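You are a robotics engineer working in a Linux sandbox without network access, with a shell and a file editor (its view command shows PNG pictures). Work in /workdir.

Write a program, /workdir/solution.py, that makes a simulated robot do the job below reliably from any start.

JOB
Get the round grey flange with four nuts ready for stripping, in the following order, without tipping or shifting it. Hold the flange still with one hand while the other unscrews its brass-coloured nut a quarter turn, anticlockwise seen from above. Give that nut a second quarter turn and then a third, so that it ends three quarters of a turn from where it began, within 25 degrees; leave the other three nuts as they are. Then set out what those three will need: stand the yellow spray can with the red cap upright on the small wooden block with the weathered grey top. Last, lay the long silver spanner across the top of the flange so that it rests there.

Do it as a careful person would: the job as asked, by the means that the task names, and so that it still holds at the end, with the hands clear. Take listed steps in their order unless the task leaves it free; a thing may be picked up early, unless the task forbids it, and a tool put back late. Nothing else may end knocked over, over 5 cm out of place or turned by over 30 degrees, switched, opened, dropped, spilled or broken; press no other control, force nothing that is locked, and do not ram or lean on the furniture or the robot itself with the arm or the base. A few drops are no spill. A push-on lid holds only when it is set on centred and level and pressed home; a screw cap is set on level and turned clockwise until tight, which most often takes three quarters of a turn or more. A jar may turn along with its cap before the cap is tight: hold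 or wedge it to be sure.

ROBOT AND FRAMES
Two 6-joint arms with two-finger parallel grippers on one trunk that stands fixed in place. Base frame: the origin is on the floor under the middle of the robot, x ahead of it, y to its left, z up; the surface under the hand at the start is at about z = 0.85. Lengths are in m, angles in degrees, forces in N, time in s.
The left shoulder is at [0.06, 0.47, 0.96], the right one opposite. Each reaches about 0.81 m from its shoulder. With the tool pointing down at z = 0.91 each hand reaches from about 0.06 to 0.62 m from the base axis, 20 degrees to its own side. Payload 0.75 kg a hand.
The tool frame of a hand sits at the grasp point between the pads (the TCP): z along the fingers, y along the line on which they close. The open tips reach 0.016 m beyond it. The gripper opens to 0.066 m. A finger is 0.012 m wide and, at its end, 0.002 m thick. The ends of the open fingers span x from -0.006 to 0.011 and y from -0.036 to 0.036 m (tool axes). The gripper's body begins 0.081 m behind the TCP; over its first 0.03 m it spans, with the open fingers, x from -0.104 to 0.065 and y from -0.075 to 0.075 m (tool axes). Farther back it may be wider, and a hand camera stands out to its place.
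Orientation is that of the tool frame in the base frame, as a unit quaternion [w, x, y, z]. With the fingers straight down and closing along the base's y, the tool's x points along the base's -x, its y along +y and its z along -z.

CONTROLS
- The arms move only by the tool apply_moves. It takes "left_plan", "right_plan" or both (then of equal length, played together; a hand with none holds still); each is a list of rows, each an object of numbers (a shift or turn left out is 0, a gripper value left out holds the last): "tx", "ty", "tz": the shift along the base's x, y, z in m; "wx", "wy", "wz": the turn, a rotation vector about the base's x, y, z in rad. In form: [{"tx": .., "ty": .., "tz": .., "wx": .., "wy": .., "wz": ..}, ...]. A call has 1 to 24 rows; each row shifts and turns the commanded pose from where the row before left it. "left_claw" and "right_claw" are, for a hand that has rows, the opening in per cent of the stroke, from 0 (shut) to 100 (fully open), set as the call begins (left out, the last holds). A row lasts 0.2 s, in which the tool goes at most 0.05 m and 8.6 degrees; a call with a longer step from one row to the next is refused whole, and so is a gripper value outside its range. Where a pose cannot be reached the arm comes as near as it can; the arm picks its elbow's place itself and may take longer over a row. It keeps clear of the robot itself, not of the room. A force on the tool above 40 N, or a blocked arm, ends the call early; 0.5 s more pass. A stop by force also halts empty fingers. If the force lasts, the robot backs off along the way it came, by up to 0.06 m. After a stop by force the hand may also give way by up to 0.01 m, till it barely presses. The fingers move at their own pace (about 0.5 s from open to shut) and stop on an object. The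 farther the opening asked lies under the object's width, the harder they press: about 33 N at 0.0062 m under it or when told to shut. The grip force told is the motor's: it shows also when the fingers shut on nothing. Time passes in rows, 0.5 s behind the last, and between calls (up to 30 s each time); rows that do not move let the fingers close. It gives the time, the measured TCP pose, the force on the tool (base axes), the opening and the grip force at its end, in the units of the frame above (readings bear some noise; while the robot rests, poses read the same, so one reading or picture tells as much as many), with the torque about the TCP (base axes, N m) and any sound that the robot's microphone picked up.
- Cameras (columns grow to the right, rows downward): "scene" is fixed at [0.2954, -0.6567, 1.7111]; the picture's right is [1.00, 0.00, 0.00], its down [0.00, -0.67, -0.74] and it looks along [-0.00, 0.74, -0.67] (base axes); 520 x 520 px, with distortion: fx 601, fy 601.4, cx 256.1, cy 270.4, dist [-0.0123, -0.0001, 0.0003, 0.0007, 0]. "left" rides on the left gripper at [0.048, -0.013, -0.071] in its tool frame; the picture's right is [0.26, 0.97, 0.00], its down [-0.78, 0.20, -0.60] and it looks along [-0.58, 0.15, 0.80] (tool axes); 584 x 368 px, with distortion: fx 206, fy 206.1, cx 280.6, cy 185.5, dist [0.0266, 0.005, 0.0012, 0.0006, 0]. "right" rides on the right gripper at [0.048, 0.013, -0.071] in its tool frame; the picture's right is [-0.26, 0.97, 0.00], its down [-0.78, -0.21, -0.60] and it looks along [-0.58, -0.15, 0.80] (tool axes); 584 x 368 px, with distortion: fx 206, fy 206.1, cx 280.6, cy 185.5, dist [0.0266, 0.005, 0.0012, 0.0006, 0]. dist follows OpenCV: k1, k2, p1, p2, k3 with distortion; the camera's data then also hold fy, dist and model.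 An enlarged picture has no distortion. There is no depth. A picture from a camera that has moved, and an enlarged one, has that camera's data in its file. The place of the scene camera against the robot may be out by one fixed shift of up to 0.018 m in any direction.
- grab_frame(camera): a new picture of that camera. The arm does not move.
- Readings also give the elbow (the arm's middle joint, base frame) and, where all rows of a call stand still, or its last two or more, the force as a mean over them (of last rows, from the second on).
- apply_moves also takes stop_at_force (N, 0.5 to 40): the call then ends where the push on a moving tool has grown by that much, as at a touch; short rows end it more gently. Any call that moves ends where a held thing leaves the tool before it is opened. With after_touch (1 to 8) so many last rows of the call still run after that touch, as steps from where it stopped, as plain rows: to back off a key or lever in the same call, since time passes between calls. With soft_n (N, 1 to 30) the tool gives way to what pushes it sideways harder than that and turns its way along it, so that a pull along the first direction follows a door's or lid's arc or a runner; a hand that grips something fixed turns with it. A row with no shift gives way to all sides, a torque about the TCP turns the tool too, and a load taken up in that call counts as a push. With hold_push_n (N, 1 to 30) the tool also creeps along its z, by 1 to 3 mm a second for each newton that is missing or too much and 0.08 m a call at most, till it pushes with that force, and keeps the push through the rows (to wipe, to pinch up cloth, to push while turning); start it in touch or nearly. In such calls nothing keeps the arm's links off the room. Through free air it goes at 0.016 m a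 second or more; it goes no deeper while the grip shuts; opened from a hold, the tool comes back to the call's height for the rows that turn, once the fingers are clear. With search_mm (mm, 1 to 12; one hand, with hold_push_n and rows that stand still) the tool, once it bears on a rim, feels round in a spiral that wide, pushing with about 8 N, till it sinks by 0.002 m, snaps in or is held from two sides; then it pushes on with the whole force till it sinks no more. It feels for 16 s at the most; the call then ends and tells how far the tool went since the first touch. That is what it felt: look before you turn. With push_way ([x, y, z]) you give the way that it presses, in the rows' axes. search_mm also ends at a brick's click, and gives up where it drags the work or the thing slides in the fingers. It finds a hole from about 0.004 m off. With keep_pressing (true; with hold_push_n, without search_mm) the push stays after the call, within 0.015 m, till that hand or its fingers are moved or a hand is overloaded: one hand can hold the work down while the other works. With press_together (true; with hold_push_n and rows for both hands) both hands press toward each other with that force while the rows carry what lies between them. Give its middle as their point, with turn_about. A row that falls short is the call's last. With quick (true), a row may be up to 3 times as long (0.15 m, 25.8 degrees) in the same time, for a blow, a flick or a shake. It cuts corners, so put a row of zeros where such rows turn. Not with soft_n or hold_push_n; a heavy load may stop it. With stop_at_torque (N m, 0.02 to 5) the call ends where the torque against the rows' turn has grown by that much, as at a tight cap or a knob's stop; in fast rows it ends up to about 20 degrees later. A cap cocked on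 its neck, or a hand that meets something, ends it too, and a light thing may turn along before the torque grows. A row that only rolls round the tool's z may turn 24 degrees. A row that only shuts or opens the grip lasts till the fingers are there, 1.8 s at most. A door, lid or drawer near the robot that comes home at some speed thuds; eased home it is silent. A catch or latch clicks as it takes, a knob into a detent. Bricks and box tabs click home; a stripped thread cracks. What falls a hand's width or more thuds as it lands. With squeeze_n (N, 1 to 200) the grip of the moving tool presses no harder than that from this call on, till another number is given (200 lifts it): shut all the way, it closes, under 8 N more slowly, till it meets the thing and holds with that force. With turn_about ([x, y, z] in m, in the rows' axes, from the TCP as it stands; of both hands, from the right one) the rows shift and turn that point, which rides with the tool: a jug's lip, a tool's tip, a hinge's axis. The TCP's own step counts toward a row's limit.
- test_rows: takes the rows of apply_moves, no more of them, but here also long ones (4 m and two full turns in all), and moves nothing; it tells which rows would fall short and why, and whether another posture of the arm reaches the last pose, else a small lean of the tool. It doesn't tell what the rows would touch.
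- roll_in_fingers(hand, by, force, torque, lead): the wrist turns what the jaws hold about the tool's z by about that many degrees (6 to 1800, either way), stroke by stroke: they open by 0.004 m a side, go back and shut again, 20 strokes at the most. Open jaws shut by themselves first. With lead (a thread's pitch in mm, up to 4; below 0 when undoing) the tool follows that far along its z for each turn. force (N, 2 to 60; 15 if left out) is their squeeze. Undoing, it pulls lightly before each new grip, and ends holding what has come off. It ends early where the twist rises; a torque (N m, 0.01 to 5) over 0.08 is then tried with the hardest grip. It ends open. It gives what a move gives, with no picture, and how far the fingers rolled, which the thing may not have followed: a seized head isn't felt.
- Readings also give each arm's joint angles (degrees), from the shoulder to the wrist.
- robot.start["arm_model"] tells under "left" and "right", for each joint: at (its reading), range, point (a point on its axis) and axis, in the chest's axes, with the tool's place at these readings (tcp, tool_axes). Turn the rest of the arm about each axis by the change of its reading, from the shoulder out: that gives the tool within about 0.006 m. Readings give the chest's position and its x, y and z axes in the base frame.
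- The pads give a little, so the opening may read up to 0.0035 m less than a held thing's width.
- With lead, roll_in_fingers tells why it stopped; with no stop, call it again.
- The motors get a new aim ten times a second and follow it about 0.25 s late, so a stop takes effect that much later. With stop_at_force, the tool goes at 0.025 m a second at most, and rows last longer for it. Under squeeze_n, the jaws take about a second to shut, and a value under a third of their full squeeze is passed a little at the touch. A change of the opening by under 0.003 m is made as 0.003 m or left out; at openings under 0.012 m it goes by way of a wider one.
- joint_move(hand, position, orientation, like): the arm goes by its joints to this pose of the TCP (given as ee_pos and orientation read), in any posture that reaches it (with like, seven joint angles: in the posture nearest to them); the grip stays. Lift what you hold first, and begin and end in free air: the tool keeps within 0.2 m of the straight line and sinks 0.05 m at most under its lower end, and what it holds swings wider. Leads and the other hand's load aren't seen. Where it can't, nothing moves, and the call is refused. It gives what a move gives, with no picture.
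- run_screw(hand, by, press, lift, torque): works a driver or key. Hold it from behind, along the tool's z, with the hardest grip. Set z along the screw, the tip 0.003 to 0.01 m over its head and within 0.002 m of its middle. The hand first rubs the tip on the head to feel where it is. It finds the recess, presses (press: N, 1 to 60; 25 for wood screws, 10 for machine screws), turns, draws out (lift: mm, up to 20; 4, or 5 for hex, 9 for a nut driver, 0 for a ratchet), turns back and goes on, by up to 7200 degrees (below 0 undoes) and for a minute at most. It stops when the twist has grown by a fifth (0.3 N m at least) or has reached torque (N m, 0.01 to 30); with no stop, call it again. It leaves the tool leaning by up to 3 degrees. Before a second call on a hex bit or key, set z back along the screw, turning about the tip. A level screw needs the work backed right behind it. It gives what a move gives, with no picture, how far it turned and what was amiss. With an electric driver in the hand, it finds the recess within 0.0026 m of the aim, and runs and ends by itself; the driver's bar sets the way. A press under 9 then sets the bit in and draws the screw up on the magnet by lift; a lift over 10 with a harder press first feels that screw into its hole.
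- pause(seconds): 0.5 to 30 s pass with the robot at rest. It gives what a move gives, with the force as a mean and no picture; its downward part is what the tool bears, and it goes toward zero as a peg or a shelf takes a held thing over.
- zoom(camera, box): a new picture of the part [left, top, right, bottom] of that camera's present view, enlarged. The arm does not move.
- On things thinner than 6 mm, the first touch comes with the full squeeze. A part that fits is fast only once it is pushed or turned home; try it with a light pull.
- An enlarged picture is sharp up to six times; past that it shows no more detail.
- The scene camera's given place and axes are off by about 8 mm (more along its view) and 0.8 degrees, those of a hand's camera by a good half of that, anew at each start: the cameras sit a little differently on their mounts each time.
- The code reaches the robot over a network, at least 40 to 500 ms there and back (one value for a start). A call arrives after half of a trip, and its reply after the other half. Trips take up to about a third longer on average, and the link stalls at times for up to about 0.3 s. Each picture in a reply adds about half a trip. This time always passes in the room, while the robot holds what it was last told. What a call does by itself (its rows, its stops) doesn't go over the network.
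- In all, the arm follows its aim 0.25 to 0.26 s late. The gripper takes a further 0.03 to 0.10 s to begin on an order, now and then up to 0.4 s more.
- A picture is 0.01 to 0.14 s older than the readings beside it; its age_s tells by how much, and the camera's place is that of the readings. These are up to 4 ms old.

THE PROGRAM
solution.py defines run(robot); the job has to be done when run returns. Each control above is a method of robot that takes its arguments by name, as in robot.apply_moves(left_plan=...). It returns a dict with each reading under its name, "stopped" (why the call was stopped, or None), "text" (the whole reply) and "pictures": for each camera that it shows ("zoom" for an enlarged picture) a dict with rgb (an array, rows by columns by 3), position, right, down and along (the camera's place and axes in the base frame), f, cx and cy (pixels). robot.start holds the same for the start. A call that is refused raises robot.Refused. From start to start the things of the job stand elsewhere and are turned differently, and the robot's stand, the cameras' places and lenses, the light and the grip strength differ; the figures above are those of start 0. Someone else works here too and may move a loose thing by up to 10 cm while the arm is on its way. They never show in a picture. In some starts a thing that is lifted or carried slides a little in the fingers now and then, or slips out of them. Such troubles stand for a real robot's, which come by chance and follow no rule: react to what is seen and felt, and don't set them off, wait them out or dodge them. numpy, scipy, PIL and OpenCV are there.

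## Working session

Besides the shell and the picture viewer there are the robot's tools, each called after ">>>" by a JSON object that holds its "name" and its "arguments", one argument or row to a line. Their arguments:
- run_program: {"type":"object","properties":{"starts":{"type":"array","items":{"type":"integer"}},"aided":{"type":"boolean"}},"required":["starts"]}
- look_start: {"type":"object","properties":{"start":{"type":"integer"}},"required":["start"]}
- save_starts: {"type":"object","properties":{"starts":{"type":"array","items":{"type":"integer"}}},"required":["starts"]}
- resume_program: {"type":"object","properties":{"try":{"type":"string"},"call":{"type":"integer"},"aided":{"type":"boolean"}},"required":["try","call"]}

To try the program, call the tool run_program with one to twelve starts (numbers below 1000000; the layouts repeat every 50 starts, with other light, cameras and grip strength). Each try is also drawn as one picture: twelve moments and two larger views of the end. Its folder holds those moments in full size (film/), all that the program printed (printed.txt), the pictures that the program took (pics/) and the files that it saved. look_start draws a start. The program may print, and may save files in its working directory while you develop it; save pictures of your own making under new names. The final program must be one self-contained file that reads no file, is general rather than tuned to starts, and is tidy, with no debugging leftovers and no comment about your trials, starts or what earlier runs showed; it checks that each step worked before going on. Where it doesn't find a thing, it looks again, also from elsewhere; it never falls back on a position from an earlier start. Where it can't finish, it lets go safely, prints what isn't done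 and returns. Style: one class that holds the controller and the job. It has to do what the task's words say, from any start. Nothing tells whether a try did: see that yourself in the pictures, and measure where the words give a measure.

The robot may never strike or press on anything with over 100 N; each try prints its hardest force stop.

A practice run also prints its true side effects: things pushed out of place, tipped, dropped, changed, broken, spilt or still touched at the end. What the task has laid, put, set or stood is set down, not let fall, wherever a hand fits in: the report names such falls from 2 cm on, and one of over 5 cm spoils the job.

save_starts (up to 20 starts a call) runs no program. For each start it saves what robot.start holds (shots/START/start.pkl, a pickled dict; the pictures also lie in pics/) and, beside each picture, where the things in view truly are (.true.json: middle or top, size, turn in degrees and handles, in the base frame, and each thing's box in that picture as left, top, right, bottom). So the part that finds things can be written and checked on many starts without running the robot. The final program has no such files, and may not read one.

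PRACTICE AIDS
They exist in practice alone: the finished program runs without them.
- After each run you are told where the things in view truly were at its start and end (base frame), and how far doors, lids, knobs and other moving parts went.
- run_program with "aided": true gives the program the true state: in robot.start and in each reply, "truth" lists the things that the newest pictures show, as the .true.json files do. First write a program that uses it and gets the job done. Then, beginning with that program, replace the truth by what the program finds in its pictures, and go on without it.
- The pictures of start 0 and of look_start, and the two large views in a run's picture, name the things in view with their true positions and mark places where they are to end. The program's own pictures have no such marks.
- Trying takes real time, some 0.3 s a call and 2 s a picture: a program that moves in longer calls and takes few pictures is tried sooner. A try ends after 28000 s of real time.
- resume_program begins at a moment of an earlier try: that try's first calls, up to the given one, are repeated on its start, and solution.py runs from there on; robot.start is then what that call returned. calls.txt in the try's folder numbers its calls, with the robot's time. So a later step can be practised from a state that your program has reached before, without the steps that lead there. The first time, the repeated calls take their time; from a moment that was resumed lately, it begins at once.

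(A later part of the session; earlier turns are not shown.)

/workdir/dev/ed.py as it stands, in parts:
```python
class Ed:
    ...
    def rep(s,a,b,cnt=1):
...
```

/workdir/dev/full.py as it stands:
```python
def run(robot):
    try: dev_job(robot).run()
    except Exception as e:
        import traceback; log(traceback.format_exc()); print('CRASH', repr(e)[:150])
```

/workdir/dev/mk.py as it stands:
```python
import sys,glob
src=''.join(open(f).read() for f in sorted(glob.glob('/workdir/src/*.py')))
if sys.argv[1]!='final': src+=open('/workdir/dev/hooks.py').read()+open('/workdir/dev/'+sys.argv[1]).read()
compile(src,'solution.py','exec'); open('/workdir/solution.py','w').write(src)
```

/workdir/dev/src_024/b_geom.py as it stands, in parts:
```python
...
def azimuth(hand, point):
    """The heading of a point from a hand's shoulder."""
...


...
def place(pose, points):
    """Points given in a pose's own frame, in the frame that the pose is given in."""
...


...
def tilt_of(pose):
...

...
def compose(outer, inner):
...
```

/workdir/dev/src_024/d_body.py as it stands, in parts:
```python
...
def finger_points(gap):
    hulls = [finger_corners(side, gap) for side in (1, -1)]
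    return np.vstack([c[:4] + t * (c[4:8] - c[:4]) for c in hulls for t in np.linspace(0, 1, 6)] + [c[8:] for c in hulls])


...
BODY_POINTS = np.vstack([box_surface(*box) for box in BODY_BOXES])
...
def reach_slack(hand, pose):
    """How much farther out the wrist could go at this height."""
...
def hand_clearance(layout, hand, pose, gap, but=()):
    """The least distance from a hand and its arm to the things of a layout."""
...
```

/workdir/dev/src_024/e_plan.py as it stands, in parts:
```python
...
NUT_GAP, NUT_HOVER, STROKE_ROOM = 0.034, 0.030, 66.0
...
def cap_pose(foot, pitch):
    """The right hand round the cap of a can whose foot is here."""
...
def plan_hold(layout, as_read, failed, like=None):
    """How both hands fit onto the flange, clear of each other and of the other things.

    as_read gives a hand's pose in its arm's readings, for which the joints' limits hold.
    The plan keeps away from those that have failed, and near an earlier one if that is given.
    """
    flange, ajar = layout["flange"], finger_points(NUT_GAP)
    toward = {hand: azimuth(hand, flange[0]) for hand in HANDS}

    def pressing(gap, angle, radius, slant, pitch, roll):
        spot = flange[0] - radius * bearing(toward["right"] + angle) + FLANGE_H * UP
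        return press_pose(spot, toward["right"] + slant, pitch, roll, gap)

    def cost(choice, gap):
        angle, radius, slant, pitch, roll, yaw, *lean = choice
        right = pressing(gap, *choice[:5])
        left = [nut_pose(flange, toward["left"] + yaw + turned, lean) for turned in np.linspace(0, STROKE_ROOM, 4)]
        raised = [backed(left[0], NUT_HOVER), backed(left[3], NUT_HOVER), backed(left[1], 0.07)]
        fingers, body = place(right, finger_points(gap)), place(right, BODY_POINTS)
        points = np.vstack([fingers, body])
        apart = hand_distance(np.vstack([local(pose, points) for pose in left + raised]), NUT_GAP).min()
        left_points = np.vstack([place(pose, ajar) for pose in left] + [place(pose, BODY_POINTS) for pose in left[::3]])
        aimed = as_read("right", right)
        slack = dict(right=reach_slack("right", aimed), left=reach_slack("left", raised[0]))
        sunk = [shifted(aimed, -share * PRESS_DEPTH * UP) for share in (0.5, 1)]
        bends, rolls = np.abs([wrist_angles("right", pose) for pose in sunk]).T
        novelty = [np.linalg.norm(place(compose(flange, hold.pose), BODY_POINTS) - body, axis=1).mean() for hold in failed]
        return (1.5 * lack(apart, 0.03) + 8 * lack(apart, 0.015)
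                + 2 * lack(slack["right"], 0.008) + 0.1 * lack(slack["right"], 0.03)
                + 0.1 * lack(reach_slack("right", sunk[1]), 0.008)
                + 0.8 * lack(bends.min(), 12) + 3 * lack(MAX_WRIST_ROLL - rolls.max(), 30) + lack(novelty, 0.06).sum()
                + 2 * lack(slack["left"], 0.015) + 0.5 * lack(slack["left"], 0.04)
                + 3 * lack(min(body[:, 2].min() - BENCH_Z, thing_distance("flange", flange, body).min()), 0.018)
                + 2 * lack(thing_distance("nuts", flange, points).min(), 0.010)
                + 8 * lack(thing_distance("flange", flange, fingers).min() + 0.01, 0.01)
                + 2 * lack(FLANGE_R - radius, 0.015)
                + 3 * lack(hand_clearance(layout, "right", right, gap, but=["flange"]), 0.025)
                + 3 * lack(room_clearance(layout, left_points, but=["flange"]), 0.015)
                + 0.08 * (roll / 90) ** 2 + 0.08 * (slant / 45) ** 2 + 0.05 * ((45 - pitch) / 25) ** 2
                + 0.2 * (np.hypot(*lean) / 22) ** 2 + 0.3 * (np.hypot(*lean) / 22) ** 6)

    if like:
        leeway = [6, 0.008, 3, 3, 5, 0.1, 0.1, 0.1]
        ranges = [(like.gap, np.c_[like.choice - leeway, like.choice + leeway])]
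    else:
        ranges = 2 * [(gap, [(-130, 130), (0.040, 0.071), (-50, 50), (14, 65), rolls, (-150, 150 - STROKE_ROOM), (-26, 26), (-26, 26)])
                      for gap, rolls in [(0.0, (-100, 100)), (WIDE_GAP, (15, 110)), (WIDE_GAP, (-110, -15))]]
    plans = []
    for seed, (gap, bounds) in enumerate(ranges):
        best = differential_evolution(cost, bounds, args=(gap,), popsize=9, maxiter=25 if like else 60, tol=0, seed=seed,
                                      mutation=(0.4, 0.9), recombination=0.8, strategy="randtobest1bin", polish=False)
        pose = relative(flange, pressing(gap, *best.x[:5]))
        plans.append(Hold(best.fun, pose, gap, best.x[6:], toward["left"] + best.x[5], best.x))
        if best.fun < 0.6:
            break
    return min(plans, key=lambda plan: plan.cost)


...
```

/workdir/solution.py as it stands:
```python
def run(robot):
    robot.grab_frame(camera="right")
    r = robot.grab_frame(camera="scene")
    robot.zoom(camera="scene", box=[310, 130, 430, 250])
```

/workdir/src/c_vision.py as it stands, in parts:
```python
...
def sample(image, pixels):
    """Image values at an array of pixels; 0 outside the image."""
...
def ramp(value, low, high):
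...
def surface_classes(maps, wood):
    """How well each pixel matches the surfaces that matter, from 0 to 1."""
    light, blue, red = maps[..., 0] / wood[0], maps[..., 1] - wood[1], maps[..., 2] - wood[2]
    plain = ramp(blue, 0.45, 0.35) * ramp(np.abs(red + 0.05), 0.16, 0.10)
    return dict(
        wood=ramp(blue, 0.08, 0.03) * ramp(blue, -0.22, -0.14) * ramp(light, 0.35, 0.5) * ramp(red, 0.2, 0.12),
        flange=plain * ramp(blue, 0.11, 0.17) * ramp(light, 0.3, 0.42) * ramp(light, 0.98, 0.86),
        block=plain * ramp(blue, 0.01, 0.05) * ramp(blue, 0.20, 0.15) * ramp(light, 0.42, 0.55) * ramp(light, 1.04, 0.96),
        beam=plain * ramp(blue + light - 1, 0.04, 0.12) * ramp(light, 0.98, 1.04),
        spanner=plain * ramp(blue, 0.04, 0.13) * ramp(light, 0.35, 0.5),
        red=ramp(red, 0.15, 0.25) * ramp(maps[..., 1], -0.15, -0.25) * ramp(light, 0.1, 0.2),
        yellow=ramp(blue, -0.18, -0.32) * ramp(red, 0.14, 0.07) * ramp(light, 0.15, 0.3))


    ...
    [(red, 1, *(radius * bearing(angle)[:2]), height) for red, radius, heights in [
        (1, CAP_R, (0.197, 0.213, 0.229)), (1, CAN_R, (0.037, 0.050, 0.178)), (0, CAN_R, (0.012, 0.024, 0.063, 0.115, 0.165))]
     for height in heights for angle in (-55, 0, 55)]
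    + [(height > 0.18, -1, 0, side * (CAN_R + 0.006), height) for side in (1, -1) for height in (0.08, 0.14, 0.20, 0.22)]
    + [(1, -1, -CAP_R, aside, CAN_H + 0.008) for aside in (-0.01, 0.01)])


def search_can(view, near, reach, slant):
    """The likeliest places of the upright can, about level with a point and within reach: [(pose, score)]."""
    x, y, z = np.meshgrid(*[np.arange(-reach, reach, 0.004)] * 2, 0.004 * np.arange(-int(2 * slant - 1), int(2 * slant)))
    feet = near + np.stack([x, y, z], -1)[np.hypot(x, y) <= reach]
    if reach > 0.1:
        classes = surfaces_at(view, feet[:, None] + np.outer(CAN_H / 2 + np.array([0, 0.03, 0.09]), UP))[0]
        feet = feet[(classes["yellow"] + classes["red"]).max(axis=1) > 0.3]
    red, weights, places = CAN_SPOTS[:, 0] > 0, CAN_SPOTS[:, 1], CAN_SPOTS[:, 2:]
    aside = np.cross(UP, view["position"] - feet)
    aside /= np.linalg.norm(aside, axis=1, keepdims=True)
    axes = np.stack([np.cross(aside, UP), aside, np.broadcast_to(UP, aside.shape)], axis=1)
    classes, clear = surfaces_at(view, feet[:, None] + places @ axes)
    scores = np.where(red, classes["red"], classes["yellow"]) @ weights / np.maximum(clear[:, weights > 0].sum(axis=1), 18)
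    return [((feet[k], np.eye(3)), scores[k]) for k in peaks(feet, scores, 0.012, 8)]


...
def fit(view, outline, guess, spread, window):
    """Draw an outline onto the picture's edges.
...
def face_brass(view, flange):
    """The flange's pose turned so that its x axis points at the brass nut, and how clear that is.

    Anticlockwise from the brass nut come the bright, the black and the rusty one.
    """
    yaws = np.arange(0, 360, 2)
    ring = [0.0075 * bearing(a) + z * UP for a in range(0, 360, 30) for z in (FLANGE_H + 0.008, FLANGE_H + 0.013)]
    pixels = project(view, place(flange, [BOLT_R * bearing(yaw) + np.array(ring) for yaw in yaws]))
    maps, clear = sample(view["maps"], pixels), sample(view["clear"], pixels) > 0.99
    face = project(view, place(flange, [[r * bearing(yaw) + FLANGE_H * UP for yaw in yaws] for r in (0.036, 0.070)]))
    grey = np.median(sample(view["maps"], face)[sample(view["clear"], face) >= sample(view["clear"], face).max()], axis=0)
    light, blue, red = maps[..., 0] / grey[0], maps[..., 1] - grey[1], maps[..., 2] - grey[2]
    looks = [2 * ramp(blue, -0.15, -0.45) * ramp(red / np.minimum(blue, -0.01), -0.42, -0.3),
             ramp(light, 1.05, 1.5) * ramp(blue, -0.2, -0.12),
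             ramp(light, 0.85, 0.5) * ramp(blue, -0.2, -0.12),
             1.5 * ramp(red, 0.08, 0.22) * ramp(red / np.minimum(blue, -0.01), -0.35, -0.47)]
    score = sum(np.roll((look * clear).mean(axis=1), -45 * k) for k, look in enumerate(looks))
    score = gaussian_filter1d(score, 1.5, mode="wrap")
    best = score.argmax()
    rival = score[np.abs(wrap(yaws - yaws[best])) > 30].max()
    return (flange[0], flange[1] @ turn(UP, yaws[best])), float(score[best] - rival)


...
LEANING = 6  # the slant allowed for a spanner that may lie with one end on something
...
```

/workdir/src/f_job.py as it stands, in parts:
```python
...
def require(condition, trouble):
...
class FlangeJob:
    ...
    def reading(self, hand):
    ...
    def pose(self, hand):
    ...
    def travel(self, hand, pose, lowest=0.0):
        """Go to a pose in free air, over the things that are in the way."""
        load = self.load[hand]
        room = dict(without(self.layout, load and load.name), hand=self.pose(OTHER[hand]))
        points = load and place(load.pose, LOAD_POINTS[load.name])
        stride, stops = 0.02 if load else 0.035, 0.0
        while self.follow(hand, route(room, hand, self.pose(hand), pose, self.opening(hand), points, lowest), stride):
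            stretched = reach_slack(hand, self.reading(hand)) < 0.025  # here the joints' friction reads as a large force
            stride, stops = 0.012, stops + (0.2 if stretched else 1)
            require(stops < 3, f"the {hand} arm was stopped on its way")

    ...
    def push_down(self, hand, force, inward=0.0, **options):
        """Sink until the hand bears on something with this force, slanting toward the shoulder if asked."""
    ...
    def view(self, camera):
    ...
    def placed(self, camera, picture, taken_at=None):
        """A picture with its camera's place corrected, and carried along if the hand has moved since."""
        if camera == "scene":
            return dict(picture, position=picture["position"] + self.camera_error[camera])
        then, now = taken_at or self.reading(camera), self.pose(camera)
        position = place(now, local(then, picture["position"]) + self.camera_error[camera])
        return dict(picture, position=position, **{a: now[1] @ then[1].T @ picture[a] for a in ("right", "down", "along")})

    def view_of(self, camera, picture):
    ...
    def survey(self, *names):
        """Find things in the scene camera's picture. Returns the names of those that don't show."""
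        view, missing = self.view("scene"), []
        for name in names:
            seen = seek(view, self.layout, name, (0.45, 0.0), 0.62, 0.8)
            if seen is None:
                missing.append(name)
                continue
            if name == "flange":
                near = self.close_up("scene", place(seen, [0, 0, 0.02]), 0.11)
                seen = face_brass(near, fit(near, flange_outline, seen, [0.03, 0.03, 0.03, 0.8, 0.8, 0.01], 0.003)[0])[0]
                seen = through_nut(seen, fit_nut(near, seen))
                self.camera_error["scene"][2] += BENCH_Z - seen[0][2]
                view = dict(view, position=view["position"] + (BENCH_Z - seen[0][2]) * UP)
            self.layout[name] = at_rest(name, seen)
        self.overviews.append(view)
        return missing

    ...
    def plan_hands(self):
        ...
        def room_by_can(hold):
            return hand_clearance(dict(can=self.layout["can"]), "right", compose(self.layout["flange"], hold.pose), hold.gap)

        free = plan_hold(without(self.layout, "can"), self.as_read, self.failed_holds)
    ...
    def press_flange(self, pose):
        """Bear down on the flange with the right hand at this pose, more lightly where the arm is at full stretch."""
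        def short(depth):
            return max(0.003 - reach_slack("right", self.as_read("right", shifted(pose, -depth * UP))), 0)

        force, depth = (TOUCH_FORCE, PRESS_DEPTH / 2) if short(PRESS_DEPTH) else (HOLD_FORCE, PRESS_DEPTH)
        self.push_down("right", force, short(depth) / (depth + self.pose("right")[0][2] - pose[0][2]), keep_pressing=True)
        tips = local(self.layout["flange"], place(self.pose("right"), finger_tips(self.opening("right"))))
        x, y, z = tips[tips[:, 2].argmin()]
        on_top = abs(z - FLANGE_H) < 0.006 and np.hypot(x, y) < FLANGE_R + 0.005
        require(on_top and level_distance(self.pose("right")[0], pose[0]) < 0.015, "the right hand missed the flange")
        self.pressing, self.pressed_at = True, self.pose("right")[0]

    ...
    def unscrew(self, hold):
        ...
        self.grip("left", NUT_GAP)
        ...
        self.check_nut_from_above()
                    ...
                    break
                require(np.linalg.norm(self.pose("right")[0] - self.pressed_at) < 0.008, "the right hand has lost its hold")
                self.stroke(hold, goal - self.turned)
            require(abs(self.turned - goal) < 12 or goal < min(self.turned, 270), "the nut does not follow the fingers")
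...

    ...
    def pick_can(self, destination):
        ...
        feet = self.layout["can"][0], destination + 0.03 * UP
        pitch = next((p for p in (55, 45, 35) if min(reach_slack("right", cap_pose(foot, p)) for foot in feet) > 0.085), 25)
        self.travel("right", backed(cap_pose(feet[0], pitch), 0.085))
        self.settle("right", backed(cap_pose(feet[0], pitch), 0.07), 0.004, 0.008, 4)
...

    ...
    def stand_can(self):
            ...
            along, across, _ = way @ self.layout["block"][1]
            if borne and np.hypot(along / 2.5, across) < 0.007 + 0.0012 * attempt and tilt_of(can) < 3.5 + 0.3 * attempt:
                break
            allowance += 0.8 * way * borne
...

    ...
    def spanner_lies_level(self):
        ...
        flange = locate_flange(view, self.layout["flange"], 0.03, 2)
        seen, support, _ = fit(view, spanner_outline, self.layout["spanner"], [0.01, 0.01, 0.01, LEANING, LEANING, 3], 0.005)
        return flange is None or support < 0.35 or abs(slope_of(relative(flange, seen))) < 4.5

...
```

```bash
cd /workdir/dev; python3 - <<'E'
from ed import Ed
e=Ed('src/c_vision.py')
e.rep('''        block=plain * ramp(blue, 0.01, 0.05) * ramp(blue, 0.20, 0.15) * ramp(light, 0.42, 0.55) * ramp(light, 1.04, 0.96),
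''','''        block=(plain * ramp(blue, 0.01, 0.05) * ramp(blue, 0.20, 0.15)
               * ramp(light, 0.42, 0.55) * ramp(light, 1.04, 0.96)),
''')
e.rep('''        (1, CAP_R, (0.197, 0.213, 0.229)), (1, CAN_R, (0.037, 0.050, 0.178)), (0, CAN_R, (0.012, 0.024, 0.063, 0.115, 0.165))]
''','''        (1, CAP_R, (0.197, 0.213, 0.229)), (1, CAN_R, (0.037, 0.050, 0.178)),
        (0, CAN_R, (0.012, 0.024, 0.063, 0.115, 0.165))]
''')
e.rep('''    + [(height > 0.18, -1, 0, side * (CAN_R + 0.006), height) for side in (1, -1) for height in (0.08, 0.14, 0.20, 0.22)]
''','''    + [(height > 0.18, -1, 0, side * (CAN_R + 0.006), height)
       for side in (1, -1) for height in (0.08, 0.14, 0.20, 0.22)]
''')
e.rep('''    x, y, z = np.meshgrid(*[np.arange(-reach, reach, 0.004)] * 2, 0.004 * np.arange(-int(2 * slant - 1), int(2 * slant)))
''','''    across, heights = np.arange(-reach, reach, 0.004), 0.004 * np.arange(-int(2 * slant - 1), int(2 * slant))
    x, y, z = np.meshgrid(across, across, heights)
''')
e.rep('''    scores = np.where(red, classes["red"], classes["yellow"]) @ weights / np.maximum(clear[:, weights > 0].sum(axis=1), 18)
''','''    shown = np.maximum(clear[:, weights > 0].sum(axis=1), 18)
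    scores = np.where(red, classes["red"], classes["yellow"]) @ weights / shown
''')
e.rep('''    grey = np.median(sample(view["maps"], face)[sample(view["clear"], face) >= sample(view["clear"], face).max()], axis=0)
''','''    shown = sample(view["clear"], face)
    grey = np.median(sample(view["maps"], face)[shown >= shown.max()], axis=0)
''')
e=Ed('src/d_body.py')
e.rep('''    return np.vstack([c[:4] + t * (c[4:8] - c[:4]) for c in hulls for t in np.linspace(0, 1, 6)] + [c[8:] for c in hulls])
''','''    tapers = [hull[:4] + share * (hull[4:8] - hull[:4]) for hull in hulls for share in np.linspace(0, 1, 6)]
    return np.vstack(tapers + [hull[8:] for hull in hulls])
''')
e=Ed('src/e_plan.py')
e.rep('''        novelty = [np.linalg.norm(place(compose(flange, hold.pose), BODY_POINTS) - body, axis=1).mean() for hold in failed]
''','''        novelty = [np.linalg.norm(other - body, axis=1).mean() for other in failed_bodies]
''')
e.rep('''    toward = {hand: azimuth(hand, flange[0]) for hand in HANDS}
''','''    toward = {hand: azimuth(hand, flange[0]) for hand in HANDS}
    failed_bodies = [place(compose(flange, hold.pose), BODY_POINTS) for hold in failed]
''')
e.rep('''        ranges = 2 * [(gap, [(-130, 130), (0.040, 0.071), (-50, 50), (14, 65), rolls, (-150, 150 - STROKE_ROOM), (-26, 26), (-26, 26)])
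''','''        turning = [(-150, 150 - STROKE_ROOM), (-26, 26), (-26, 26)]
        ranges = 2 * [(gap, [(-130, 130), (0.040, 0.071), (-50, 50), (14, 65), rolls] + turning)
''')
e.rep('''        best = differential_evolution(cost, bounds, args=(gap,), popsize=9, maxiter=25 if like else 60, tol=0, seed=seed,
                                      mutation=(0.4, 0.9), recombination=0.8, strategy="randtobest1bin", polish=False)
''','''        best = differential_evolution(cost, bounds, args=(gap,), strategy="randtobest1bin", maxiter=25 if like else 60,
                                      popsize=9, tol=0, mutation=(0.4, 0.9), recombination=0.8, seed=seed, polish=False)
''')
e=Ed('src/f_job.py')
e.rep('''            stretched = reach_slack(hand, self.reading(hand)) < 0.025  # here the joints' friction reads as a large force
''','''            stretched = reach_slack(hand, self.reading(hand)) < 0.025  # there the joints' friction reads as a force
''')
e.rep('''        return dict(picture, position=position, **{a: now[1] @ then[1].T @ picture[a] for a in ("right", "down", "along")})
''','''        axes = {axis: now[1] @ then[1].T @ picture[axis] for axis in ("right", "down", "along")}
        return dict(picture, position=position, **axes)
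''')
e.rep('''                seen = face_brass(near, fit(near, flange_outline, seen, [0.03, 0.03, 0.03, 0.8, 0.8, 0.01], 0.003)[0])[0]
''','''                seen = fit(near, flange_outline, seen, [0.03, 0.03, 0.03, 0.8, 0.8, 0.01], 0.003)[0]
                seen = face_brass(near, seen)[0]
''')
e.rep('''            return hand_clearance(dict(can=self.layout["can"]), "right", compose(self.layout["flange"], hold.pose), hold.gap)
''','''            pressing = compose(self.layout["flange"], hold.pose)
            return hand_clearance(dict(can=self.layout["can"]), "right", pressing, hold.gap)
''')
e.rep('''        self.push_down("right", force, short(depth) / (depth + self.pose("right")[0][2] - pose[0][2]), keep_pressing=True)
''','''        inward = short(depth) / (depth + self.pose("right")[0][2] - pose[0][2])
        self.push_down("right", force, inward, keep_pressing=True)
''')
e.rep('''                require(np.linalg.norm(self.pose("right")[0] - self.pressed_at) < 0.008, "the right hand has lost its hold")
''','''                slipped = np.linalg.norm(self.pose("right")[0] - self.pressed_at)
                require(slipped < 0.008, "the right hand has lost its hold")
''')
e.rep('''        pitch = next((p for p in (55, 45, 35) if min(reach_slack("right", cap_pose(foot, p)) for foot in feet) > 0.085), 25)
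''','''        pitch = next((pitch for pitch in (55, 45, 35)
                      if all(reach_slack("right", cap_pose(foot, pitch)) > 0.085 for foot in feet)), 25)
''')
e.rep('''            if borne and np.hypot(along / 2.5, across) < 0.007 + 0.0012 * attempt and tilt_of(can) < 3.5 + 0.3 * attempt:
''','''            centred = np.hypot(along / 2.5, across) < 0.007 + 0.0012 * attempt
            if borne and centred and tilt_of(can) < 3.5 + 0.3 * attempt:
''')
e.rep('''        seen, support, _ = fit(view, spanner_outline, self.layout["spanner"], [0.01, 0.01, 0.01, LEANING, LEANING, 3], 0.005)
''','''        spread = [0.01, 0.01, 0.01, LEANING, LEANING, 3]
        seen, support, _ = fit(view, spanner_outline, self.layout["spanner"], spread, 0.005)
''')
E
cd ../src; awk 'length>120{print FILENAME": "FNR": "$0}' *.py; cd ../dev; python3 unused.py; cd ..; python3 dev/mk.py final; python3 -m pyflakes solution.py 2>&1 | head; wc -l solution.py
```

```text
['__init__']
spanner_outline {'eye'}
cost {'angle'}
long lines 0 120
python3.13: No module named pyflakes
1618 solution.py
```

```bash
cd /workdir; python3 dev/mk.py full.py; cat dev/sum.py | head -40
```

```text
import sys,glob,re,pickle,numpy as np
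for d in sorted(glob.glob(f'/workdir/runs/{sys.argv[1]}_start*'),key=lambda d:int(d.split('start')[1])):
    L=open(d+'/log.txt').read()
    print(d.split('/')[-1],'strokes',L.count('== stroke'),'stops',L.count('    stopped in'),'oor',L.count('out of reach'),'aside',L.count('== set_can_aside'),'|',' '.join(re.findall(r'tip r (\[.*?\])',L)),'|',' '.join(re.findall(r'slope (\S+) in spanner_lies',L)),' '.join(re.findall(r"'tilt': ([^}]*)",L)))
```

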